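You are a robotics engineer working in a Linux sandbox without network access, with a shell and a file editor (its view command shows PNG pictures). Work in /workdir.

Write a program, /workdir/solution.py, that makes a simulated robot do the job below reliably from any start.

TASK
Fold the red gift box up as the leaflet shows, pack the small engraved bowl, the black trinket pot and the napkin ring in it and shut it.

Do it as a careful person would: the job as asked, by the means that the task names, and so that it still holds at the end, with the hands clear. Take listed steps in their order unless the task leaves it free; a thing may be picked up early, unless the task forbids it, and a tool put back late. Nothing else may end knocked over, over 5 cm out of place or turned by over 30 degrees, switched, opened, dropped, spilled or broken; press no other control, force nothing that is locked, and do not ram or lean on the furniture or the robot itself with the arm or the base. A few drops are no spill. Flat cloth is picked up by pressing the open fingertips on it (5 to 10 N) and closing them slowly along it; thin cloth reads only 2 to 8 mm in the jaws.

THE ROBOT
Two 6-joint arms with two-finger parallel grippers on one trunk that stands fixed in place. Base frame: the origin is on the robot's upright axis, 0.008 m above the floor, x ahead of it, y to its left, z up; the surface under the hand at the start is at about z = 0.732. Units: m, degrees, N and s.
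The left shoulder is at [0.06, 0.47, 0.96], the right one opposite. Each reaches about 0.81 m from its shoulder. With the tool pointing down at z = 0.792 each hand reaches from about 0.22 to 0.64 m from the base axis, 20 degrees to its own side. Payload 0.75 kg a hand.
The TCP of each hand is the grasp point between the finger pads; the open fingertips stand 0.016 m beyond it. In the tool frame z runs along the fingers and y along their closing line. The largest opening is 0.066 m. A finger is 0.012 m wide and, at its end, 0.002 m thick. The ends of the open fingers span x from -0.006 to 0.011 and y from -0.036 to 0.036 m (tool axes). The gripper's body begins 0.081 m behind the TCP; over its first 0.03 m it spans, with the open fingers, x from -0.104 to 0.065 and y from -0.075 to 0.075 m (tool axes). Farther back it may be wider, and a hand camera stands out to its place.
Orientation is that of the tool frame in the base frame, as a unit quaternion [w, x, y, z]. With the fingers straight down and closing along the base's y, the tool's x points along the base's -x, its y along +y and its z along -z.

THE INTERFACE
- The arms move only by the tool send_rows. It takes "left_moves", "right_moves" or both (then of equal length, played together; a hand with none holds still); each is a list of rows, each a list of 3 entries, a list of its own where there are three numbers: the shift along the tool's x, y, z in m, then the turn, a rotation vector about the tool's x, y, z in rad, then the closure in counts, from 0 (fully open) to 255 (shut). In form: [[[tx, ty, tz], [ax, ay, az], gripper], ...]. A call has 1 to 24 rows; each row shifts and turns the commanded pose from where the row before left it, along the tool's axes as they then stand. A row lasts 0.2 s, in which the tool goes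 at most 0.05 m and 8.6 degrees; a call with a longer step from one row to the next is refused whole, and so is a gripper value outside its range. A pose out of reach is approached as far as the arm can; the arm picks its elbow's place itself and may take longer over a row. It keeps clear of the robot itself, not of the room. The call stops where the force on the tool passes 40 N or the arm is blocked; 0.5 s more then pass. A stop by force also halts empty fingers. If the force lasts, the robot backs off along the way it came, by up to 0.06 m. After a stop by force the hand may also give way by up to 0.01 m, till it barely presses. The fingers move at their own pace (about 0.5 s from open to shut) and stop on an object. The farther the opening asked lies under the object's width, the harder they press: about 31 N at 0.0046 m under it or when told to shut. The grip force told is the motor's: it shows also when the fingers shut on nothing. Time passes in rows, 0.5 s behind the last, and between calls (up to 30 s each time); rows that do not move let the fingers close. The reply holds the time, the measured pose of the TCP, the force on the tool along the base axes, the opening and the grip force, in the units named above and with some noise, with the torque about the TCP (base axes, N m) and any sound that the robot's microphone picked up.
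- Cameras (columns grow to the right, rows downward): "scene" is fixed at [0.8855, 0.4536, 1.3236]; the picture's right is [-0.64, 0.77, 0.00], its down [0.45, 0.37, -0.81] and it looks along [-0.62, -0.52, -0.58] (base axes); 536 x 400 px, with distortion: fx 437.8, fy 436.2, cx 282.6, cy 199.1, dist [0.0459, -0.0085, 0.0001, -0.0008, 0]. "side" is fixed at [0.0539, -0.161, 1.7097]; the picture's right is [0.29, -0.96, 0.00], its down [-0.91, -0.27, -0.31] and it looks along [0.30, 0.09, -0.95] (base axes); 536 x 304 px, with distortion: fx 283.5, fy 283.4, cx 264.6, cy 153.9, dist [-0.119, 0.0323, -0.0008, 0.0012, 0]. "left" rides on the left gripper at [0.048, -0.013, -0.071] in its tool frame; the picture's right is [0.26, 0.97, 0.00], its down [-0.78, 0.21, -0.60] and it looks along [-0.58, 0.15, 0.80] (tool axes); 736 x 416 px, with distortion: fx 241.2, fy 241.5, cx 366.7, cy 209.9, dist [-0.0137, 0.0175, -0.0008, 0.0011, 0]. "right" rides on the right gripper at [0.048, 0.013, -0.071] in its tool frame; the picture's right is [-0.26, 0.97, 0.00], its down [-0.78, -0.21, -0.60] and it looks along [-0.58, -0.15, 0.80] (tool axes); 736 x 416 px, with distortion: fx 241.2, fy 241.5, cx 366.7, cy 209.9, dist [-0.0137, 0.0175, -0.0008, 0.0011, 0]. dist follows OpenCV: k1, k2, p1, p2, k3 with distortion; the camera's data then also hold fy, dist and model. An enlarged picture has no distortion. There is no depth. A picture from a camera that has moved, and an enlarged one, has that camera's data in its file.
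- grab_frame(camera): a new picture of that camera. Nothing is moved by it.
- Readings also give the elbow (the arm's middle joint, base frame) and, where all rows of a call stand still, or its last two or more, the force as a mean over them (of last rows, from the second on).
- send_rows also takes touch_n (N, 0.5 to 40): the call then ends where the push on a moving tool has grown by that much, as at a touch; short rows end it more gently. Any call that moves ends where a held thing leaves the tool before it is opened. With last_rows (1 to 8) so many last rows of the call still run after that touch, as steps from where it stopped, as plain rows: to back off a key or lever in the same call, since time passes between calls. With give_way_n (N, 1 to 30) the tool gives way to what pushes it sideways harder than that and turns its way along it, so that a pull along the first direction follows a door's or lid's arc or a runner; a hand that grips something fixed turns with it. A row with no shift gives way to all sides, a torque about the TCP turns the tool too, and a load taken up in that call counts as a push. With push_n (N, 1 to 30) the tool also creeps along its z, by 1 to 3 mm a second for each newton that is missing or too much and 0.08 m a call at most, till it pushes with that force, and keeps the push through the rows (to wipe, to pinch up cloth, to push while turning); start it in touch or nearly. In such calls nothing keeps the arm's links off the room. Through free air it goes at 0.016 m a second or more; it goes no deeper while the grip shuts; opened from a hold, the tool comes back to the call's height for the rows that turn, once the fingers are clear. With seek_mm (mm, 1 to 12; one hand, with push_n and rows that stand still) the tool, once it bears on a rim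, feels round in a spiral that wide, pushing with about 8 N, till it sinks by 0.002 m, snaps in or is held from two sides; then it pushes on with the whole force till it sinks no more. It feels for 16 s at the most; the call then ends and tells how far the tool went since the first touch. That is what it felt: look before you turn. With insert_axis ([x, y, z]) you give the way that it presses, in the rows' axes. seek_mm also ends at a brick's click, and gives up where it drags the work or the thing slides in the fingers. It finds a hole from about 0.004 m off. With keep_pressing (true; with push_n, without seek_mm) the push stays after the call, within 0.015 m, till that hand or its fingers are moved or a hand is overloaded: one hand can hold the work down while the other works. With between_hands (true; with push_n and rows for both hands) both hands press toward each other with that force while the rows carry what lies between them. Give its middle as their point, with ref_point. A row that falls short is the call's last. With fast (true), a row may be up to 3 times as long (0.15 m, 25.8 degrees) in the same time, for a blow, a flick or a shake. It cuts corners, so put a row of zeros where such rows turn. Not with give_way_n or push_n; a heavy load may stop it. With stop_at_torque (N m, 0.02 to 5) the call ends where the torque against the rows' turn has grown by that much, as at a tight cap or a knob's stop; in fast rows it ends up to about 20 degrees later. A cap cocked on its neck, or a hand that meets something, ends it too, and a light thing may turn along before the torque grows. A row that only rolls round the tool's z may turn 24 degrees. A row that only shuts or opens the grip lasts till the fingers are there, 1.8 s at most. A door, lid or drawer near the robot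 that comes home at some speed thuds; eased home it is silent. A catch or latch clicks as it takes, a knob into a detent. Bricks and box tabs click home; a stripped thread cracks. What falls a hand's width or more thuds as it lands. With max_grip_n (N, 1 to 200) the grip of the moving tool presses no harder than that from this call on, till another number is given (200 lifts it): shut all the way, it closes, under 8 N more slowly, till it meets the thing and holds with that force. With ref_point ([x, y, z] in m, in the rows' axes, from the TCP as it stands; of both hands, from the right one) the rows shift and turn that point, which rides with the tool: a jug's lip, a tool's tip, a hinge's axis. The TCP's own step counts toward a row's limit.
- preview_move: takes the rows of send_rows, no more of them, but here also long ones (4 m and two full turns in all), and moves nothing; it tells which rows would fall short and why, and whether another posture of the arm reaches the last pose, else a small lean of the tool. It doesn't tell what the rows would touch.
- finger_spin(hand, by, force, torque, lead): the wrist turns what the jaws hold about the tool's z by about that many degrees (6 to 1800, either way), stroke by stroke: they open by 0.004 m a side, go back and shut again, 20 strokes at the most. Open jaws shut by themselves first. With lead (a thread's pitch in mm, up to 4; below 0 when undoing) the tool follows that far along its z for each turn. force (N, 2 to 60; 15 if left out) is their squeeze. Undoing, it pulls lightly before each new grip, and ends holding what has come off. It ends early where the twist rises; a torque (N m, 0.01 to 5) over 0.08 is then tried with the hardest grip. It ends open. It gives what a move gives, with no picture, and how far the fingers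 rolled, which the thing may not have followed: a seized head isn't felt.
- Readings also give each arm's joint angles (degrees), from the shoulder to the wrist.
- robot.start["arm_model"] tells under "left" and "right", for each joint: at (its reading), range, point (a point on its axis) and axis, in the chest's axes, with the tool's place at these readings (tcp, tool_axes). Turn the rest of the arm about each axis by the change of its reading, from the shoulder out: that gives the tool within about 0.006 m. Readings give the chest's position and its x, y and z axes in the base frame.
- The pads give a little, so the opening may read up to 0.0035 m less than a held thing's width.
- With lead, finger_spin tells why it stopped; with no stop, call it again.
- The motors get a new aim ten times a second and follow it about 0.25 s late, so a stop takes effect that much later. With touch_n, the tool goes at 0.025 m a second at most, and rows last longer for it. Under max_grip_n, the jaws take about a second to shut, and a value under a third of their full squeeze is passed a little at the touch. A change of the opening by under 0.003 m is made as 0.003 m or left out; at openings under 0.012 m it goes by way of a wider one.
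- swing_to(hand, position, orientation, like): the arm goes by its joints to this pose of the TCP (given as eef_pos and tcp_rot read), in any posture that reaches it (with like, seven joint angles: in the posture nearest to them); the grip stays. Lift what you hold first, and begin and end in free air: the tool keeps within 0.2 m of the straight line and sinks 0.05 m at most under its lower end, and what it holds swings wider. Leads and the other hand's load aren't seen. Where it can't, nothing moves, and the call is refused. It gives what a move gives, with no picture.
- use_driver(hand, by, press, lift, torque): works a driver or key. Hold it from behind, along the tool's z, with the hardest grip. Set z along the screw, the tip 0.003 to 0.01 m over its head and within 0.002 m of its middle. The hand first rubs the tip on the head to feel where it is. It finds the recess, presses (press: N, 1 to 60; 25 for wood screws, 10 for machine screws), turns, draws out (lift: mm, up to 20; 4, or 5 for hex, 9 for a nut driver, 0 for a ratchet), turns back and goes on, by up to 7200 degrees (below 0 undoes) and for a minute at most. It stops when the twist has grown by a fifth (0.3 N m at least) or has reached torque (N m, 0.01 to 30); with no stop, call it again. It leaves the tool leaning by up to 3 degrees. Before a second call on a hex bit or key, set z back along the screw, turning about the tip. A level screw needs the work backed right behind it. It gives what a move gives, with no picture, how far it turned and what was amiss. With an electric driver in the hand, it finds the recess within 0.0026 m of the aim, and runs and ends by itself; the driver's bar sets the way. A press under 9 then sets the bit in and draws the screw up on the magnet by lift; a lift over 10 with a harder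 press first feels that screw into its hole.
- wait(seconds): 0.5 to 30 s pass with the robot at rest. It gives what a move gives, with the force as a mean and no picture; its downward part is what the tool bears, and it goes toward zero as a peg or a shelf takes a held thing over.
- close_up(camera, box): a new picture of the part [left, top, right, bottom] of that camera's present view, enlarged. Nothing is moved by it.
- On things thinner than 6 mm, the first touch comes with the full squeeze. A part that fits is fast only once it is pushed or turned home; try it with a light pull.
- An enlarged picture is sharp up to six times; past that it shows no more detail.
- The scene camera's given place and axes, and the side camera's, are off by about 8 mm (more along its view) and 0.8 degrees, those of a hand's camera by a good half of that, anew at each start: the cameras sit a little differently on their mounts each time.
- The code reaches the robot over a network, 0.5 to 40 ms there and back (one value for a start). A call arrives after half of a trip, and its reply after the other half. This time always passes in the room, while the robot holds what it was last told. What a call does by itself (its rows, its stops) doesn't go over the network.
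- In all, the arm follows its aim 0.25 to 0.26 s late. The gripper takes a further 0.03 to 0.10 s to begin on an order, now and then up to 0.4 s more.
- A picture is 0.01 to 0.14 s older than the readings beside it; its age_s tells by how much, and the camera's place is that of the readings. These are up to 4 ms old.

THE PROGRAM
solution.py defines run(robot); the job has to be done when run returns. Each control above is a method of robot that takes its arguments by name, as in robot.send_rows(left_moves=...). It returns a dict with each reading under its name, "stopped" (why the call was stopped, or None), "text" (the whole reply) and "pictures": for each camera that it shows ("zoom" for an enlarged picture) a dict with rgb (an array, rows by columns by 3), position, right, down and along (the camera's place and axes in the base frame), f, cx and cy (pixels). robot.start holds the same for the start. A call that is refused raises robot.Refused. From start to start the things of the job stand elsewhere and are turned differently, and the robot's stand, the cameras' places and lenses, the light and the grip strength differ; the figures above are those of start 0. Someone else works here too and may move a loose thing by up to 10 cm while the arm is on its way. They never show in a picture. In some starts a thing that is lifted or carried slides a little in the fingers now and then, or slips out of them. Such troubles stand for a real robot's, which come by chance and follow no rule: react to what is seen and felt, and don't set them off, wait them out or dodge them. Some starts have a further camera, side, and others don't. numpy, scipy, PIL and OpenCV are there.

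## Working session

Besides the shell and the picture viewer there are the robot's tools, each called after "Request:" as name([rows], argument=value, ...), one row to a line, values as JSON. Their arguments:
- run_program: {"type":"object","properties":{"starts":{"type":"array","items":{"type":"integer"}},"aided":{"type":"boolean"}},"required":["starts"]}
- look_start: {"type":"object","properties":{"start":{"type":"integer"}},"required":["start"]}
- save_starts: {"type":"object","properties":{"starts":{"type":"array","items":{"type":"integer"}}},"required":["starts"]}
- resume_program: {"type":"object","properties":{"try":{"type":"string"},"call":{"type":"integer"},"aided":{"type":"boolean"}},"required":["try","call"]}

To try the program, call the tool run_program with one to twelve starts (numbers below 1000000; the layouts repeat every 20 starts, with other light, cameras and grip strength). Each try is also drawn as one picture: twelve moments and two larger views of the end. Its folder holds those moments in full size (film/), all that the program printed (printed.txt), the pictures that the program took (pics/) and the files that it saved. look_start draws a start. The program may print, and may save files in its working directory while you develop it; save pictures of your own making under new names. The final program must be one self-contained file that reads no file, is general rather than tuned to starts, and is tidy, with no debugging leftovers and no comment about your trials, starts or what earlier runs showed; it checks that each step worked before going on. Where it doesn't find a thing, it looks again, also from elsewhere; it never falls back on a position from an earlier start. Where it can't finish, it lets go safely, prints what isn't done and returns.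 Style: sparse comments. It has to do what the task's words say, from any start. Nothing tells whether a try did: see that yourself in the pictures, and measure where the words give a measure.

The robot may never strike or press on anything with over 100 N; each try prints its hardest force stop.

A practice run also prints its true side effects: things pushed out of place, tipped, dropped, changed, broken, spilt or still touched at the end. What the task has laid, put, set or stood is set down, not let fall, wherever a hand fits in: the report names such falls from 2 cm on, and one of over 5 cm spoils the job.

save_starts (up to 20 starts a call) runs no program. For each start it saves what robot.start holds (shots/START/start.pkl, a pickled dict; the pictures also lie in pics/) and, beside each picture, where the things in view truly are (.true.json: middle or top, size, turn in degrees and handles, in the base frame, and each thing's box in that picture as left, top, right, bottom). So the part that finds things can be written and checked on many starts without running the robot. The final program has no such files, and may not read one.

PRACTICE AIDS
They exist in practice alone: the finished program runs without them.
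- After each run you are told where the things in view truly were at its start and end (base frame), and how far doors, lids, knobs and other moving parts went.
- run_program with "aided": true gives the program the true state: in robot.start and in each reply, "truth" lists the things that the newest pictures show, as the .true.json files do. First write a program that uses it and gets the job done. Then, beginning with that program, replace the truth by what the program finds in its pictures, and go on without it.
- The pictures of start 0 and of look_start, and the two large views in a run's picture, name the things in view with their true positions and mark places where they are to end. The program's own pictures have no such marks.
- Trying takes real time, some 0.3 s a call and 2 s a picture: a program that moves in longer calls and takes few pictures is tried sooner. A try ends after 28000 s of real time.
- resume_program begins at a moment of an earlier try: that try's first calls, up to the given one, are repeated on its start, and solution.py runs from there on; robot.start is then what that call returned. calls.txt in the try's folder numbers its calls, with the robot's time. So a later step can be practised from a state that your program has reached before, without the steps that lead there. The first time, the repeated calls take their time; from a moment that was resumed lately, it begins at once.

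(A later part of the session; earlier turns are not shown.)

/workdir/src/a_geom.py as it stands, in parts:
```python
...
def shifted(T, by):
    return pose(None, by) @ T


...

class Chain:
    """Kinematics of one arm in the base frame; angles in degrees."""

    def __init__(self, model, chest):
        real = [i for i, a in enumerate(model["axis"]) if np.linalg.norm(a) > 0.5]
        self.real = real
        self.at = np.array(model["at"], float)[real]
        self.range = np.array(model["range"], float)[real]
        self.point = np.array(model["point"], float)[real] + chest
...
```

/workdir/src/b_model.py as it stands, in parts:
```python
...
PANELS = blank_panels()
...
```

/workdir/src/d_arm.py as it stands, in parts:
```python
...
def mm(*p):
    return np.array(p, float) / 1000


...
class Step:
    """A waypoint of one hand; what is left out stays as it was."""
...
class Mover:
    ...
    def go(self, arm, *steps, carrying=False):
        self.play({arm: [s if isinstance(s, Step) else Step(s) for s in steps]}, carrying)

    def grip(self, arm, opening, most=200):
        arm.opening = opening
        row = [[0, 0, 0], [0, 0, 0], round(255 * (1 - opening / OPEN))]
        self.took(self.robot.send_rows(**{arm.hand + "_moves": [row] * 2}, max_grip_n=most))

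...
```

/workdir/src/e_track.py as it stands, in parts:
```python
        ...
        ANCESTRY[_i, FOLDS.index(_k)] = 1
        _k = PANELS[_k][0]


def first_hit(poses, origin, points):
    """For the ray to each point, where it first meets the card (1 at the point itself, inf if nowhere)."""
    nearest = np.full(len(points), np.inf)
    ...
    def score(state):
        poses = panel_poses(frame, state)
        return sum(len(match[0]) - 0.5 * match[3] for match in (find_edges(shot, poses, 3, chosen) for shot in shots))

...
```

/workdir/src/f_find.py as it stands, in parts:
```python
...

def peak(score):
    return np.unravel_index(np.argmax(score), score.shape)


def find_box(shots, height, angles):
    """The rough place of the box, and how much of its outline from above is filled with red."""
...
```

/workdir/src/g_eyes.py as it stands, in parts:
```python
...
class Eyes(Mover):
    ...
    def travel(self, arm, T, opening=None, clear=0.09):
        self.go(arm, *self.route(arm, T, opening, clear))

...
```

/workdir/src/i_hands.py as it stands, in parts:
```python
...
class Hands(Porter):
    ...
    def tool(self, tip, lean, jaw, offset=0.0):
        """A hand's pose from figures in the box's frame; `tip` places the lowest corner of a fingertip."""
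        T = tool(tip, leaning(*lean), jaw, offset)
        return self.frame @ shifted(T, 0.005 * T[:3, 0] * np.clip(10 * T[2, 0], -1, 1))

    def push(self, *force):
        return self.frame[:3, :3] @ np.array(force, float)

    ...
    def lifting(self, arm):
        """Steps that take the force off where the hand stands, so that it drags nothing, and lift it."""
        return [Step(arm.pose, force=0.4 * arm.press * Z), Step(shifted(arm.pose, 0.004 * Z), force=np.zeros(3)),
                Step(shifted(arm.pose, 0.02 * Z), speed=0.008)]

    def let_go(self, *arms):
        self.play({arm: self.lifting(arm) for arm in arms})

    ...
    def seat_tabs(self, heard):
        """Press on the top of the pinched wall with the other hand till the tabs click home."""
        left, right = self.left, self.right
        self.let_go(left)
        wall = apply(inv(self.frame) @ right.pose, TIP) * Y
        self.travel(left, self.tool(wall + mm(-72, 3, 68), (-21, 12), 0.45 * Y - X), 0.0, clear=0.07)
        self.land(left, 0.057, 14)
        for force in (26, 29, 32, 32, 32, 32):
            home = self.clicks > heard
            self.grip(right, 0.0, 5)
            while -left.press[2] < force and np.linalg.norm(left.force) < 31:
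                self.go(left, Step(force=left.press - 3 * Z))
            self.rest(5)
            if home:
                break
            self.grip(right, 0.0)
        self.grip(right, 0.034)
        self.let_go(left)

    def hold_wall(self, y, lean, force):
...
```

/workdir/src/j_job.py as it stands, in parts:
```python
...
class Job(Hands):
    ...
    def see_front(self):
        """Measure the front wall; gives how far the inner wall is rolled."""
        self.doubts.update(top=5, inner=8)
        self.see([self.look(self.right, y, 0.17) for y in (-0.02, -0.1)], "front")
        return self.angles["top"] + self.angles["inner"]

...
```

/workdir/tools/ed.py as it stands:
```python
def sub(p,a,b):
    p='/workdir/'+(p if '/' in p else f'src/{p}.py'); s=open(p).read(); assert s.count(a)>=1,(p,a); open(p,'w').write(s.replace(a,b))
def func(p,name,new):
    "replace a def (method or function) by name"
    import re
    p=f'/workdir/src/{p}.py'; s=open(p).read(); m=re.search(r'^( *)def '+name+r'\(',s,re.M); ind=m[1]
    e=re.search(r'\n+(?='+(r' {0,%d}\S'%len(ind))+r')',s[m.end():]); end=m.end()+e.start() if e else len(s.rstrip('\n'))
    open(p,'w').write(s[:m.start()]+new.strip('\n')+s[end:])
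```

```bash
cd /workdir && cat src/g_eyes.py src/h_items.py src/dev.py src/x_all.py src/x.py; cat b bb
```

```text
from f_find import *  # BUILD-DROP


def lattice(xs, ys, zs, step=10):
    axes = [np.linspace(a, b, 2 + int((b - a) / step)) for a, b in (xs, ys, zs)]
    return np.stack(np.meshgrid(*axes), -1).reshape(-1, 3) / 1000


HAND_BODY = np.vstack([lattice((-28, 28), (-77, 77), (-98, -66), 20), lattice((38, 65), (-23, 23), (-90, -62), 20),
                       lattice((-110, -60), (-23, 23), (-135, -85), 20)])
FINGER_BODY = np.vstack([lattice((-2.5 - 0.34 * d, 7.5 + 0.2 * d), (0, 2 + 0.445 * d), (16 - back, 16 - back))
                         for back in range(0, 81, 6) for d in [min(back, 45)]])
NOMINAL_TABLE = 0.74

# Views of the table: fingertip x, y and height, lean toward x and y, and the way that the camera looks.
WIDE_VIEWS = {"left": [(0.27, 0.38, 0.23, 0, 0, 0), (0.27, 0.22, 0.23, 22, 0, 0), (0.29, 0.1, 0.23, 0, 8, 0),
                       (0.33, 0.12, 0.19, 0, 15, 90), (0.34, 0.38, 0.2, 0, 0, -80)],
              "right": [(0.28, -0.28, 0.23, 10, 0, 0), (0.42, -0.25, 0.23, 0, 0, 0), (0.36, -0.06, 0.23, 0, -10, 0),
                        (0.33, 0.02, 0.17, 0, -25, -90), (0.27, -0.02, 0.21, 15, -20, 20),
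                        (0.33, -0.08, 0.2, 0, -5, 90)]}


def hand_points(T, opening):
    finger = FINGER_BODY + opening / 2 * Y
    return apply(T, np.vstack([HAND_BODY, finger, finger * [1, -1, 1]]))


class Eyes(Mover):
    """Free moves and what is known of the room. `frame` and `angles` say where the box lies and how it is folded."""

    def __init__(self, robot):
        super().__init__(robot)
        self.frame = pose(None, NOMINAL_TABLE * Z)
        self.angles = dict.fromkeys(FOLDS, 0.0)
        self.doubts = {}

    @property
    def table(self):
        return self.frame[2, 3] - CARD / 2

    @property
    def tallest(self):
        return carried(panel_poses(np.eye(4), self.angles))[:, 2].max()

    def route(self, arm, T, opening=None, clear=0.09):
        """Steps that rise to `clear` above the table, cross over, and come down on T."""
        def raised(P):
            return shifted(P, Z * max(0.0, self.table + clear - lowest(P, max(arm.opening, opening or 0))))

        a, b = raised(arm.goal), raised(T)
        first, last = arm.joints(a)[0], arm.posture(b)
        if last is None:
            raise Failed(f"the {arm.hand} arm can't reach {np.round(T[:3, 3], 3)}")
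        count = math.ceil(max(gap(a, b)[0] / 0.04, np.abs(last - first).max() / 6, 1))
        steps = [Step(a, speed=0.03, force=np.zeros(3))]
        for s in np.arange(1, count + 1) / count:
            R = arm.chain.fk(first + s * (last - first) + arm.offsets)[:3, :3]
            wrist = (1 - s) * apply(a, -WRIST * Z) + s * apply(b, -WRIST * Z)
            steps.append(Step(raised(pose(R, wrist + WRIST * R[:, 2])), opening, speed=0.045))
        return steps + [Step(T, speed=0.02), Step()]

    def travel(self, arm, T, opening=None, clear=0.09):
        self.go(arm, *self.route(arm, T, opening, clear))

    def park(self, arm):
        home = tool([0.3, 0.36 * arm.side, self.table + 0.22], -Z, -arm.side * X)
        if gap(arm.goal, home)[0] > 0.02:
            self.travel(arm, home, clear=max(0.15, arm.side * (self.tallest + 0.03)))
        if arm.adrift:
            self.swing(arm, home)

    def view(self, arm, x, y, height, lean_x, lean_y, heading):
        """A picture from this place; the hand leans back toward its shoulder where it has to."""
        tip = np.array([x, y, self.table + height])
        T = tool(tip, leaning(lean_x, lean_y), turn(Z, heading) @ Y)
        hinge = unit(np.cross(Z, arm.shoulder - tip))
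        T = next((P for lean in range(0, 60, 3) if arm.stretch(P := about(tip, hinge, lean) @ T) < REACH), T)
        self.go(arm, *self.route(arm, T, OPEN, min(height - 0.015, 0.14)), Step())
        if arm.adrift:
            self.swing(arm, T)
        return self.shot(arm)

    def views(self, plan):
        shots = []
        for hand, places in plan.items():
            self.park(self.other(self.arms[hand]))
            shots += [self.view(self.arms[hand], *place) for place in places]
        return shots

    def survey(self):
        """Find the blank, the leaflet and the table's edge, and calibrate the arms roughly on the blank."""
        for arm in self.arms.values():
            self.swing(arm, tool([0.3, 0.33 * arm.side, NOMINAL_TABLE + 0.23], -Z, Y - arm.side * X))
        shots = self.views(WIDE_VIEWS)
        for arm in self.arms.values():
            arm.seen_mount = fit_fingers([shot for shot in shots if shot.arm is arm])
            arm.mount = arm.nominal_mount @ twist(arm.seen_mount[0])
        frame, filled = find_box(shots, NOMINAL_TABLE, self.angles)
        frame, errors = calibrate(shots, frame)
        if filled < 0.25 or np.median(errors) > 1:
            for arm in self.arms.values():
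                arm.offsets = np.zeros(6)
            raise Failed("the flat box wasn't found")
        self.frame = frame
        self.edge = find_line(shots, np.arange(0.17, 0.36, 0.002), np.arange(-0.7, 0.7, 0.002), self.table, 0.7, 15)
        self.leaflet = find_line(shots, np.arange(0.42, 0.8, 0.002), np.arange(-0.2, 0.6, 0.002), self.table,
                                 2 * LEAFLET_HALF, 35)
        return True

    def refine(self):
        """Calibrate closely, around the blank at the place of work."""
        x, y, _ = self.frame[:3, 3]
        plan = {hand: [(min(x - 0.03, 0.36), y + arm.side * out, height, -lean / 2, arm.side * lean, arm.side * heading)
                       for heading, lean, out, height in ((-90, 18, 0.16, 0.19), (-30, 13, 0.06, 0.19), (20, 13, 0.1, 0.15),
                                                          (90, 15, 0.02, 0.15), (90, 28, 0.1, 0.11), (70, 0, 0.12, 0.12))]
                for hand, arm in self.arms.items()}
        self.frame, errors = calibrate(self.views(plan), self.frame)
        return np.median(errors) < 1

    def leaflet_gap(self, points):
        x, y, z = apply(inv(self.leaflet), points).T
        return np.maximum(z * math.tan(math.radians(LEAFLET_LEAN)) - x, np.abs(y) - LEAFLET_HALF).min()

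    def room(self, points):
        """How far these points keep from the leaflet and the robot's plate."""
        return min(self.leaflet_gap(points), (points - PLATE).max(1).min())

    def look(self, arm, y, height=0.15):
        """A picture from straight above the box's middle line at `y`."""
        x, y, _ = apply(self.frame, y * Y)
        return self.view(arm, np.clip(x, 0.28, 0.4), y + 0.02 * arm.side, height, 0, 17 * arm.side, 90 * arm.side)

    def see(self, shots, *folded):
        """Update the box's place from these pictures, and measure the flaps that were just folded."""
        lid = {name: self.doubts.get(name, 0.01) for name in ("back", "lid")}
        frame, angles, _ = track(shots, self.frame, self.angles, lid, (30, 20, 12, 7, 4))
        for name in folded:
            angles = search_fold(shots, frame, angles, name)
            self.doubts[name] = 3
        frame, angles, found = track(shots, frame, angles, self.doubts, (6, 4, 3, 2))
        self.found = found
        if found < 0.4:
            raise Lost("the box isn't where it was")
        self.frame, self.angles = frame, angles

    def search(self):
        """Find the box anew, wherever it has got to."""
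        shots = self.views({hand: places[:3] for hand, places in WIDE_VIEWS.items()})
        self.frame, _ = find_box(shots, self.frame[2, 3], self.angles)
        self.see(shots)
from g_eyes import *  # BUILD-DROP


class Porter(Eyes):
    """Finds the three things and carries them with the right hand. `items` holds the middles of their rims."""

    items, taken_at = (), None

    def find_items(self):
        self.table_shots = self.views({"right": WIDE_VIEWS["right"][:3]})
        rims = find_rims(self.table_shots, np.arange(0.17, 0.72, 0.002), np.arange(-0.56, 0.2, 0.002),
                         self.table + RIM_HEIGHT)
        self.items = [centre for _, centre, _ in rims
                      if self.leaflet_gap([centre]) > 0 and np.abs(apply(inv(self.frame), centre)).max() > 0.09][:3]

    def rim_near(self, shot, centre, span):
        xs, ys = (np.arange(v - span - 0.035, v + span + 0.035, 0.001) for v in centre[:2])
        rims = [(np.linalg.norm(c - centre), c, radius) for _, c, radius in find_rims([shot], xs, ys, centre[2], 0.42)]
        distance, centre, radius = min(rims, key=lambda rim: rim[0], default=(np.inf, None, None))
        if distance > span:
            raise Failed("a thing isn't where it was")
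        return centre, radius

    def comfort(self, T, opening, others):
        """How well a pose of the right hand keeps from everything around and within its reach."""
        arm, points = self.right, hand_points(T, opening)
        gaps = [self.room(points) - 0.01, REACH + 0.01 - arm.stretch(T), self.card.query(points, 1, 0, 2, 0.02)[0].min()]
        gaps += [np.maximum(np.linalg.norm((points - c)[:, :2], axis=1) - 0.03, points[:, 2] - c[2]).min() for c in others]
        return sum(min(0.0, gap - 0.012) for gap in gaps)

    def best_pose(self, choices, opening, others):
        """Of (cost, pose) pairs, the most comfortable pose that the arm can take."""
        poses = panel_poses(self.frame, self.angles)
        walls = np.vstack([apply(poses[k], FACES[k]) for k in NAMES])
        self.card = cKDTree(np.vstack([walls[walls[:, 2] > self.table + 0.008], np.zeros(3)]))
        for _, T in sorted(choices, key=lambda choice: choice[0] - self.comfort(choice[1], opening, others)):
            q = self.right.posture(T)
            if q is not None and abs(q[5]) < 150:
                return T
        raise Failed("a thing is out of reach")

    def pick(self, centre):
        """Take a thing, the bowl by its wall; gives the hand's pose from the thing's foot, and the opening that frees it."""
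        arm, others = self.right, [c for c in self.items if c is not centre]
        out = unit((centre - arm.shoulder) * [1, 1, 0])
        shot = self.view(arm, *(centre - 0.01 * out)[:2], 0.1, 0, 0, bearing(out))
        centre, radius = self.rim_near(shot, centre, 0.03)
        ring = np.array([[centre + s * radius * turn(Z, a) @ X for a in range(0, 360, 15)] for s in (0.55, 0.7)])
        colour = shot.lookup(shot.rgb, ring)[0]
        bowl = radius > 0.023 and np.median(colour[..., 2] / (colour[..., 0] + 1)) < 0.52
        choices = []
        for angle in range(0, 360, 15):
            way = turn(Z, angle) @ X
            for lean in (22, 30, 38) if bowl else (0, 10, 18, 26, 34, 42):
                along = turn(np.cross(Z, way), lean) @ -Z
                tip = centre + radius * way + 0.012 * along if bowl else centre - 0.006 * Z - 0.01 * along / along[2]
                for jaw in np.outer([1, -1], way if bowl else np.cross(Z, way)):
                    T = tool(tip, along, jaw)
                    choices.append((lean / 10000 + 0.001 * T[:3, 0] @ out, T))
        opening = 0.024 if bowl else OPEN
        grasp = self.best_pose(choices, opening, others)
        self.go(arm, *self.route(arm, grasp @ pose(None, -0.05 * Z), opening, 0.07), Step())
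        self.rim_near(self.shot(arm), centre, 0.01)
        self.go(arm, Step(grasp, speed=0.01), Step())
        self.grip(arm, 0.0)
        if (arm.width > 0.012) if bowl else (arm.width < 0.03):
            raise Failed("the fingers missed a thing")
        return shifted(arm.pose, RIM_HEIGHT * Z - centre), min(OPEN, arm.width + 0.016)

    def put(self, held, opening, foot, clear, others):
        arm = self.right
        T = self.best_pose([(abs(angle) / 1e5, pose(turn(Z, angle), foot) @ held) for angle in range(-180, 180, 15)],
                           opening, others)
        clear += lowest(held, 0.0)
        self.taken_at = arm.goal
        self.go(arm, Step(shifted(arm.goal, 0.02 * Z), speed=0.007), *self.route(arm, shifted(T, 0.012 * Z), clear=clear),
                Step(T, speed=0.004), Step(force=-2 * Z), Step(), carrying=True)
        self.taken_at = None
        self.go(arm, Step(arm.pose, force=np.zeros(3)))
        self.grip(arm, opening)
        self.go(arm, Step(arm.goal @ pose(None, -0.03 * Z), speed=0.008))

    def put_back(self):
        """Take a thing that is still held back to where it stood."""
        T, self.taken_at = self.taken_at, None
        if T is not None and "left the tool" not in (self.reply["stopped"] or ""):
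            self.go(self.right, *self.route(self.right, T, clear=0.08), carrying=True)
            self.grip(self.right, min(OPEN, self.right.width + 0.016))

    def parking_place(self, centre, others):
        """A spot of bare table beyond the reach of the folding."""
        points = grid(np.arange(0.24, 0.62, 0.002), np.arange(-0.52, -0.26, 0.002), self.table)
        busy = cv2.blur(np.abs(contours(self.table_shots, points, 0.1)) ** 2, (35, 35))
        x, y, _ = np.moveaxis(points, 2, 0)
        cost = 5 * busy + np.abs(y + 0.37) + 0.1 * np.abs(x - centre[0]) + (x < 0.33) + (x > 0.55) + (y > -0.335) + (y < -0.47)
        for other in others:
            cost += np.linalg.norm((points - other)[..., :2], axis=2) < 0.095
        return points[peak(-cost)]

    def clear_table(self):
        """Set the things that lie where the folding is done to one side."""
        self.find_items()
        if len(self.items) < 3:
            raise Failed("not all three things were found")
        in_the_way = [i for i in np.argsort([c[1] for c in self.items]) if self.items[i][1] > -0.315]
        for i in in_the_way:
            others = self.items[:i] + self.items[i + 1:]
            foot = self.parking_place(self.items[i], others)
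            self.put(*self.pick(self.items[i]), foot, 0.035, others)
            self.items[i] = foot + RIM_HEIGHT * Z
        return not in_the_way
from j_job import *  # BUILD-DROP
import pickle,time
np.set_printoptions(precision=1, suppress=True, linewidth=200)
SHORT={'front wall':'F','wall top':'T','inner wall':'I','back wall':'B','lid':'L','lid flap':'K','left side':'nS','right side':'fS','left front ear':'nFE','right front ear':'fFE','left back ear':'nBE','right back ear':'fBE','left lid wing':'nW','right lid wing':'fW'}
LONG={'front wall':'front','wall top':'top','inner wall':'inner','back wall':'back','lid':'lid','lid flap':'tuck','left side':'near_side','right side':'far_side','left front ear':'near_front_ear','right front ear':'far_front_ear','left back ear':'near_back_ear','right back ear':'far_back_ear','left lid wing':'near_wing','right lid wing':'far_wing'}
ITEMS=('small engraved bowl','black trinket pot','napkin ring')
def tdict(truth): return {x['name'].replace('red gift box','').strip():x for x in truth or []}
def trueframe(truth):
    T=truth if isinstance(truth,dict) else tdict(truth)
    return pose(turn(Z,T['']['yaw']),T['']['centre'])
def I(v,k=1000): return ','.join(str(round(c*k)) for c in v)
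def FS(F): return I(F[:3,3])+f'y{bearing(F[:3,0]):.0f}'
import builtins
def print(*a,**k):
    with open('log.txt','a') as f: builtins.print(*a,file=f)
    if str(a[0]).startswith(('Trouble','STOP','REACH','Not done','END')) or LOUD: builtins.print(' '.join(map(str,a))[:170])
LOUD=False
class Dev(Job):
    dry=False; n=0; save=True
    def __init__(s,robot):
        super().__init__(robot); s.truth=tdict(robot.start.get('truth')); s.told={}; s.cams={k:p for k,p in robot.start['pictures'].items() if k not in HANDS}
    def changes(s):
        now={SHORT[k]:f"{round(x['now'])}" for k,x in s.truth.items() if k in SHORT}
        for k,n in zip(('',)+ITEMS,('box','bowl','pot','ring')):
            if k in s.truth: x=s.truth[k]; now[n]=I(x['centre'])+(f"y{x['yaw']:.0f}" if not k else '')+(f"t{x['tilt']}" if x['tilt'] else '')
        out=[f'{k}={v}' for k,v in now.items() if s.told.get(k,'0')!=v]; s.told=now
        return ' '.join(sorted(out))
    def say(s,tag,*arms):
        if s.dry: return
        out=''
        for a in arms:
            P=apply(inv(s.frame)@a.pose,TIP); G=apply(inv(s.frame)@a.goal,TIP)
            out+=f" {a.hand[0]}[{I(P)}] e[{I(P-G)}] F[{I(a.felt,1)}]{np.linalg.norm(a.force):.0f} w{a.width*1000:.0f}"
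        print(f'{s.robot.calls} {tag}{out} | {s.changes()}',flush=True)
    def took(s,reply):
        s.truth.update(tdict(reply.get('truth')))
        for l in reply['text'].splitlines():
            if 'heard' in l: print('SOUND',l[:80])
        if 'out of reach' in reply['text']: print('REACH',reply['text'][:260])
        if reply['stopped']: print('STOP',reply['stopped'][:110])
        return super().took(reply)
    def shot(s,arm):
        if s.dry: return None
        r=s.robot.grab_frame(camera=arm.hand); s.truth.update(tdict(r.get('truth'))); sh=Shot(r['pictures'][arm.hand],arm); sh.raw=(arm.hand,s.robot.calls,arm.q.copy(),arm.width,r['pictures'][arm.hand]); return sh
    def snap(s,tag,p=(0,0,0),size=0.3,cam='scene'):
        if s.dry: return
        if cam in HANDS: r=s.robot.grab_frame(camera=cam)
        else:
            v=s.cams[cam]; H,W=v['rgb'].shape[:2]; c=apply(inv(camera_reading(v))@s.frame,p); px=c[:2]/c[2]*v['f']+[v['cx'],v['cy']]; w=size/c[2]*v['f']/2; h=w*H/W
            x0=min(max(0,px[0]-w),W-2*w); y0=min(max(0,px[1]-h),H-2*h)
            r=s.robot.close_up(camera=cam,box=[int(x0),int(y0),int(x0+2*w),int(y0+2*h)])
        s.truth.update(tdict(r.get('truth')))
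        im=next(iter(r['pictures'].values()))['rgb'][...,::-1].copy(); cv2.putText(im,str(tag),(5,22),0,.7,(0,255,255),2)
        cv2.imwrite(f's{s.n:03d}.jpg',im); s.n+=1
    def see(s,shots,*folded):
        if s.dry:
            seen=s.__dict__.setdefault('dry_seen',{})
            for k in folded:
                seen[k]=seen.get(k,0)+1
                if k=='front': continue
                s.angles[k]=([0,20] if k=='top' else [0,85,85,90] if 'ear' in k else [15,78 if k=='tuck' else 92 if 'wing' in k else 86])[:seen[k]][-1]
            return
        if s.save: pickle.dump(dict(raw=[x.raw for x in shots],folded=folded,frame=s.frame,angles=dict(s.angles),doubts=dict(s.doubts),truth=s.truth,cal={h:(a.mount,a.offsets,a.nominal_mount,a.chain.__dict__) for h,a in s.arms.items()}),open(f'see{s.robot.calls:03d}.pkl','wb'))
        try: super().see(shots,*folded)
        finally: s.say(f'see {s.found:.2f} {FS(s.frame)} '+' '.join(f'{SHORT[t]}{s.angles[k]:.0f}' for t,k in LONG.items() if k in folded or 'front' in folded and k in('top','inner') or t in s.truth and abs(s.truth[t]['now']-s.angles[k])>4 and abs(s.angles[k])>.5 and s.doubts.get(k,0)!=.3 or k in('back','lid') and s.angles['back']>3))
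    watch=False
    def rock_wall(s):
        s.say('rolled',s.right); s.right.dry_width=.009; s.watch=True
        try: super().rock_wall()
        finally: s.watch=False; s.right.dry_width=0; s.say('rocked',s.right)
    def seat_tabs(s,*a):
        s.watch=True
        try: super().seat_tabs(*a)
        finally: s.watch=False
    def rest(s,t):
        super().rest(t)
        if s.watch: s.say('rest',s.left,s.right)
    def keep(s,name):
        if s.dry: return
        d={k:v for k,v in s.__dict__.items() if k not in('robot','reply','left','right','table_shots','card')}
        pickle.dump(freeze(d),open(f'{name}_{s.robot.calls}.pkl','wb')); print('KEEP',name,s.robot.calls)
class Counted:
    def __init__(s,r,n=0): s.r=r; s.calls=n; s.start=r.start; s.Refused=r.Refused
    def __getattr__(s,k):
        f=getattr(s.r,k)
        def g(**a): s.calls+=1; return f(**a)
        return g
def freeze(o):
    if type(o).__name__ in('Arm','Chain'): return ('OBJ',type(o).__name__,freeze(o.__dict__))
    if isinstance(o,dict): return {k:freeze(v) for k,v in o.items()}
    return o
def thaw(o):
    if isinstance(o,tuple) and len(o)==3 and isinstance(o[0],str) and o[0]=='OBJ':
        c=globals()[o[1]]; x=c.__new__(c); x.__dict__.update(thaw(o[2])); return x
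    if isinstance(o,dict): return {k:thaw(v) for k,v in o.items()}
    return o
def proceed(s,first=0,last=99):
    for i,st in list(enumerate(s.steps()))[first:last]:
        s.phase=st[0]; s.keep(f'{i:02d}'); print('==',i,st[0])
        if not s.attempt(*st[1:]): print('Not done',i,st[0]); s.withdraw(); break
    if not s.dry: s.told={}; print('END',' '.join(w for w in s.changes().split() if w[0] in 'BFKLT'))
def begin(robot,path=None,cls=None):
    cls=cls or Dev
    if getattr(robot,'dry',False) is True:
        s=robot.s=cls(robot); s.dry=True; s.lids=[(0,0),(16,0),(41,3),(41,3),(88,92)]; return s
    if not path: return cls(Counted(robot))
    import glob
    f=glob.glob('/workdir/runs/'+path+'_*.pkl')[0]
    s=cls.__new__(cls); s.__dict__.update(thaw(pickle.load(open(f,'rb')))); s.robot=Counted(robot,int(f[:-4].split('_')[-1])); s.reply=dict(robot.start); s.n=0
    s.left,s.right=s.arms['left'],s.arms['right']; s.told={}
    return s
from dev import *  # BUILD-DROP
def run(robot): proceed(begin(robot))
from x_front import *  # BUILD-DROP
def run(robot):
    s=begin(robot,'091_start204/r',Fr)
    try:
        s.roll()
        s.watch=True
        s.rock_wall(); s.say('rocked',s.left,s.right); s.keep('t')
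        s.seat_tabs(0); s.say('done')
    except Failed as e: print('Trouble',e)
#!/bin/sh
cd /workdir && python3 build.py a_geom b_model c_vision d_arm e_track f_find g_eyes h_items i_hands j_job dev x && python3 tools/dry.py "$@"
#!/bin/sh
cd /workdir && python3 build.py a_geom b_model c_vision d_arm e_track f_find g_eyes h_items i_hands j_job dev x
```

```bash
cd /workdir && cp src/x_all.py src/x.py && PYTHONPATH=tools python3 - <<'E'
from ed import *
sub('src/e_track.py','''        _k = PANELS[_k][0]

''','''        _k = PANELS[_k][0]
# The stages of the front wall's roll: the angles of its top and of the inner wall.
ROLLS = ((0, 0), (5, 17), (35, 16), (58, 16), (55, 40), (48, 66), (90, 90))

''')
sub('src/f_find.py','''def peak(score):
    return np.unravel_index(np.argmax(score), score.shape)


''','')
sub('src/a_geom.py','''class Chain:''','''def peak(score):
    return np.unravel_index(np.argmax(score), score.shape)


class Chain:''')
E
./b '[0,4,12]' | grep -v 'fing=.$' | grep -v 'hands=2[2-5]$'; rm -f log.txt; cat tools/dry.py
```

```text
0 the front wall view  : hands=12
0 the front wall crease_top  : rbody=6
0 the front wall rock_wall  : rbody=15
0 the front wall seat_tabs  : hands=19
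0 the front wall seat_tabs travel : hands=8
0 the far lid wing view  : rbody=14
0 the far lid wing hold  : rbody=14
0 the far lid wing lift_flap  : rbody=14 hands=17
0 the near lid wing view  : rbody=13
0 the near lid wing hold  : rbody=13
0 the near lid wing lift_flap  : rbody=13 hands=17
0 the near lid wing hold_and_see  : rbody=13
0 shutting the lid raise_lid  : lbody=9
0 rows 4506
4 the front wall view  : hands=20
4 the front wall crease_top  : rbody=4
4 the front wall rock_wall  : rbody=15
4 the front wall seat_tabs  : hands=20
4 the front wall seat_tabs travel : hands=10
4 the far lid wing view  : rbody=14
4 the far lid wing hold  : rbody=14
4 the far lid wing lift_flap  : rbody=14 hands=18
4 the near lid wing view  : rbody=13
4 the near lid wing hold  : rbody=13
4 the near lid wing lift_flap  : rbody=13 hands=17
4 packing put  : rbody=14
4 shutting the lid raise_lid  : lbody=7
4 rows 4615
12 making room put  : rpitch=15
12 the front wall view  : hands=20
12 the front wall crease_top  : rbody=4
12 the front wall rock_wall  : rbody=15
12 the front wall seat_tabs  : hands=20
12 the front wall seat_tabs travel : hands=10
12 the far lid wing view  : rbody=14
12 the far lid wing hold  : rbody=14
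12 the far lid wing lift_flap  : rbody=14 hands=18
12 the near lid wing view  : rbody=13
12 the near lid wing hold  : rbody=13
12 the near lid wing lift_flap  : rbody=13 hands=17
12 the back wall raise_lid  : lbody=14
12 packing put  : rbody=13
12 shutting the lid raise_lid  : lbody=7
12 rows 4593
"dry run of solution.py against a perfect robot; prints clearances per call group"
import sys,json,glob,pickle,traceback; sys.path.insert(0,'/workdir/tools')
import numpy as np
from scipy.spatial import cKDTree
from scipy.spatial.transform import Rotation
G={'__name__':'__main__'}; exec(compile(open('/workdir/solution.py').read(),'solution.py','exec'),G)
for k in 'pose apply inv turn X Y Z PANELS NAMES panel_poses inside Failed'.split(): globals()[k]=G[k]
def layout(n):
    d={}
    for f in sorted(glob.glob(f'/workdir/shots/{n}/pics/*.true.json')):
        for t in json.load(open(f))['things']: d.setdefault(t['name'],t)
    return d
def boxpts(x,y,z,st=8):
    g=np.stack(np.meshgrid(*[np.linspace(a,b,max(2,int((b-a)/st)+1)) for a,b in(x,y,z)],indexing='ij'),-1); m=np.ones(g.shape[:3],bool); m[1:-1,1:-1,1:-1]=0; return g[m]/1000
BODY=np.vstack([boxpts((-20,20),(-77,77),(-98,-66)),boxpts((-28,28),(-40,40),(-98,-66)),boxpts((-110,-60),(-23,23),(-135,-85)),boxpts((-60,-20),(-15,15),(-130,-110)),boxpts((38,65),(-23,23),(-90,-62)),boxpts((-30,30),(-30,30),(-220,-98))])
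FING=np.array([[x,y,16-d] for d in np.r_[0:45:3,45:98:6] for e in[min(d,45)] for x in np.linspace(-2.5-.34*e,7.5+.2*e,4) for y in(.1*e,1.85+.445*e)])/1000
def fingers(w): f=FING+[0,w/2,0]; return np.vstack([f,f*[1,-1,1]])
def panelpts(k):
    o=PANELS[k][3]; lo,hi=o.min(0),o.max(0); g=np.stack(np.meshgrid(np.arange(lo[0],hi[0],.005),np.arange(lo[1],hi[1],.005)),-1).reshape(-1,2); g=g[inside(o,g)]
    e=np.vstack([np.linspace(a,b,int(np.linalg.norm(b-a)/.003)+2) for a,b in zip(o,np.roll(o,-1,0))]); g=np.vstack([g,e]); return np.c_[g,np.zeros(len(g))]
PP={k:panelpts(k) for k in NAMES}
class Mock:
    class Refused(Exception): pass
    def __init__(m,n):
        m.start=pickle.load(open(f'/workdir/shots/{n}/start.pkl','rb')); m.lay=layout(n); m.start['truth']=list(m.lay.values()); m.log={}; m.dry=True; m.calls=0; m.rows=0
    def reply(m):
        r={'stopped':None,'text':'click','truth':[],'pictures':{}}
        for h,a in m.s.arms.items():
            T=a.chain.fk(a.aim); x,y,z,w=Rotation.from_matrix(T[:3,:3]).as_quat(); q=np.zeros(7); q[a.chain.real]=a.aim
            r.update({h+'_eef_pos':T[:3,3],h+'_tcp_rot':[w,x,y,z],h+'_joint angles':q,h+'_width':max(a.opening,getattr(a,'dry_width',0)),h+'_force':[0,0,0],h+'_grip_force':0})
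        return r
    def send_rows(m,**k): m.rows+=max(len(v) for n,v in k.items() if n.endswith('moves')); return m.reply()
    def wait(m,**k): return m.reply()
    def swing_to(m,hand,like,**k):
        a=m.s.arms[hand]; a.aim=np.array(like)[a.chain.real]; return m.reply()
    def check(m):
        s=m.s; st=[f.name for f in traceback.extract_stack() if f.filename=='solution.py']; fr=[f for f in traceback.extract_stack() if f.filename=='solution.py']
        i=max(j for j,f in enumerate(fr) if f.name not in('lead_to','play','commands','go','braced','travel','land','park','let_go','<listcomp>','<dictcomp>'))
        tag=(getattr(s,'phase',''),fr[i].name,fr[i+1].name if fr[i+1].name in('travel','park') else '')
        L=m.log.setdefault(tag,{}); P={}
        def rec(k,v): L[k]=min(L.get(k,9),v)
        ps=panel_poses(s.frame,s.angles); card=cKDTree(np.vstack([apply(ps[k],PP[k]) for k in NAMES]))
        for h,a in s.arms.items():
            T,pts,_=a.chain.links(a.aim); b=apply(T,BODY); f=apply(T,fingers(a.opening)); P[h]=np.vstack([b,f]); o=np.maximum(P[h]-[.165,9,.83],0)
            rec(h[0]+'plate',np.linalg.norm(o,axis=1).min()); rec(h[0]+'body',min(card.query(b)[0].min(),b[:,2].min()-s.frame[2,3])); rec(h[0]+'fing',card.query(f)[0].min())
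            rec(h[0]+'reach',.59-np.linalg.norm(pts[4]-pts[1])); rec(h[0]+'roll',(175-np.abs(a.aim[[3,5]]).max())/1000); rec(h[0]+'pitch',abs(a.aim[4])/1000)
            low=P[h][P[h][:,2]<s.frame[2,3]+.28]
            if hasattr(s,'leaflet') and len(low): rec(h[0]+'leaf',s.leaflet_gap(low))
        rec('hands',cKDTree(P['left']).query(P['right'])[0].min())
LEAF={0:(.596,.066,-7.7),2:(.558,.254,-7.7),4:(.628,.322,8.4),12:(.53,.258,19.6),13:(.62,.138,16.8),14:(.734,.182,-4.9),15:(.604,.188,-9.1),16:(.692,.21,8.4),19:(.556,.228,4.2),1:(.65,.265,-11)}
EDGE={4:(.224,-.05,-2.4),14:(.236,.31,1.8),16:(.24,-.34,5.3)}
def fake(m,n):
    F=G['trueframe'](m.start['truth']); z=F[2,3]-.0016; its=[[np.array([*m.lay[k]['centre'][:2],z+.022]),m.lay[k]['size'][0]/2-.001,k] for k in G['ITEMS'] if k in m.lay]
    class Sh:
        rgb=0
        def __init__(s,a): s.arm=a
        def lookup(s,im,P): return (np.array([[[100,50,20 if 'bowl' in min(its,key=lambda i:np.linalg.norm(i[0]-P[0,0]))[2] else 90]]]),)
    G['Dev'].shot=lambda s,a:Sh(a)
    G['fit_fingers']=lambda s:(np.zeros(6),0); G['find_box']=lambda *a:(F,1); G['calibrate']=lambda s,f:(f,[0]); G['contours']=lambda s,P,f:P[...,0]*0
    def line(s,xs,ys,h,l,most): x,y,a=(LEAF.get(n%20,(.66,.25,0)) if most>20 else EDGE.get(n%20,(.18,0,0))); return pose(turn(Z,a),[x,y,z])
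    G['find_line']=line; G['find_rims']=lambda s,xs,ys,h,*a:[(1,c.copy(),r) for c,r,k in its if xs[0]<c[0]<xs[-1] and ys[0]<c[1]<ys[-1]]
    G['search_lid']=lambda *a:m.s.lids.pop(0)
    P=G['Porter']
    if not hasattr(P,'pick0'): P.pick0,P.put0=P.pick,P.put
    def pick(s,c,*a):
        m.it=min(its,key=lambda i:np.linalg.norm(i[0]-c)); s.right.dry_width=.002 if 'bowl' in m.it[2] else 2*m.it[1]; r=P.pick0(s,c,*a); return r
    def put(s,*a): P.put0(s,*a); s.right.dry_width=0; m.it[0]=a[2]+.022*Z
    P.pick,P.put=pick,put
def dry(n,show=True):
    m=Mock(n); fake(m,n); orig=G['Arm'].lead_to; cnt=[0]
    def hook(a,T,f):
        r=orig(a,T,f); cnt[0]+=1
        if show and cnt[0]%3==0: m.check()
        return r
    G['Arm'].lead_to=hook
    try: G['run'](m)
    except Exception: print(n,traceback.format_exc()[-900:])
    G['Arm'].lead_to=orig
    lim={'plate':20,'body':16,'reach':15,'roll':8,'pitch':15,'ands':25,'leaf':15}
    for tag,L in m.log.items():
        out=' '.join(f'{k}={abs(v)*1000:.0f}' if 'xmax' in k else f'{k}={v*1000:.0f}' for k,v in L.items() if v*1000<lim.get(k[1:],-540 if 'xmax' in k else 5 if tag[2] else -1))
        if out: print(n,*tag,':',out)
    print(n,'rows',m.rows)
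if __name__=='__main__':
    for n in eval(sys.argv[1]): dry(n,len(sys.argv)<3)
```

```bash
cd /workdir && PYTHONPATH=tools python3 - <<'E'
from ed import *
sub('src/j_job.py','for y in (-0.02, -0.1)], "front")','for y in (-0.045, -0.11)], "front")')
sub('src/i_hands.py','''        self.travel(left, self.tool(wall + mm(-72, 3, 68), (-21, 12), 0.45 * Y - X), 0.0, clear=0.07)
''','''        above = self.tool(wall + mm(-72, 3, 68), (-21, 12), 0.45 * Y - X)
        self.travel(left, shifted(above, self.push(-0.02, 0.06, 0)), 0.0, clear=0.07)
        self.go(left, Step(above, speed=0.012), Step())
''')
E
./b '[0,4,12]' | grep -v 'fing=.$' | grep -v 'hands=2[2-5]$' | grep front; ./b 'range(20)' q | paste -sd' '; rm -f log.txt
```

```text
0 the front wall view  : hands=20
0 the front wall crease_top  : rbody=6
0 the front wall rock_wall  : rbody=15
0 the front wall seat_tabs  : lplate=19 hands=20
0 the front wall seat_tabs travel : lplate=18
4 the front wall view  : hands=12
4 the front wall crease_top  : rbody=4
4 the front wall rock_wall  : rbody=15
4 the front wall seat_tabs  : hands=19
12 the front wall view  : hands=20
12 the front wall crease_top  : rbody=6
12 the front wall rock_wall  : rbody=15
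12 the front wall seat_tabs  : hands=20
0 rows 4510 1 rows 4604 2 rows 4605 3 rows 4593 4 rows 4616 5 rows 4602 6 rows 4612 7 rows 4613 8 rows 4540 9 rows 4587 10 rows 4619 11 rows 4599 12 rows 4595 13 rows 4577 14 rows 4618 15 rows 4439 16 rows 4594 17 rows 4586 18 rows 4582 19 rows 4579
```

```bash
cd /workdir && PYTHONPATH=tools python3 - <<'E'
from ed import *
sub('src/i_hands.py','''        self.travel(left, shifted(above, self.push(-0.02, 0.06, 0)), 0.0, clear=0.07)
''','''        beside = shifted(above, self.push(-0.01, 0.07, 0.01))
        self.travel(left, beside, 0.0, clear=0.07)
''')
sub('src/i_hands.py','''        self.grip(right, 0.034)
        self.let_go(left)
''','''        self.grip(right, 0.034)
        self.go(left, *self.lifting(left), beside)
''')
E
./b '[0,4,12]' | grep -v 'fing=.$' | grep -v 'hands=2[2-5]$' | grep front; rm -f log.txt
```

```text
0 the front wall crease_top  : rbody=6
0 the front wall rock_wall  : rbody=15
0 the front wall seat_tabs  : hands=20
4 the front wall crease_top  : rbody=4
4 the front wall rock_wall  : rbody=15
4 the front wall seat_tabs  : hands=20
12 the front wall crease_top  : rbody=6
12 the front wall rock_wall  : rbody=15
12 the front wall seat_tabs  : hands=19
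```

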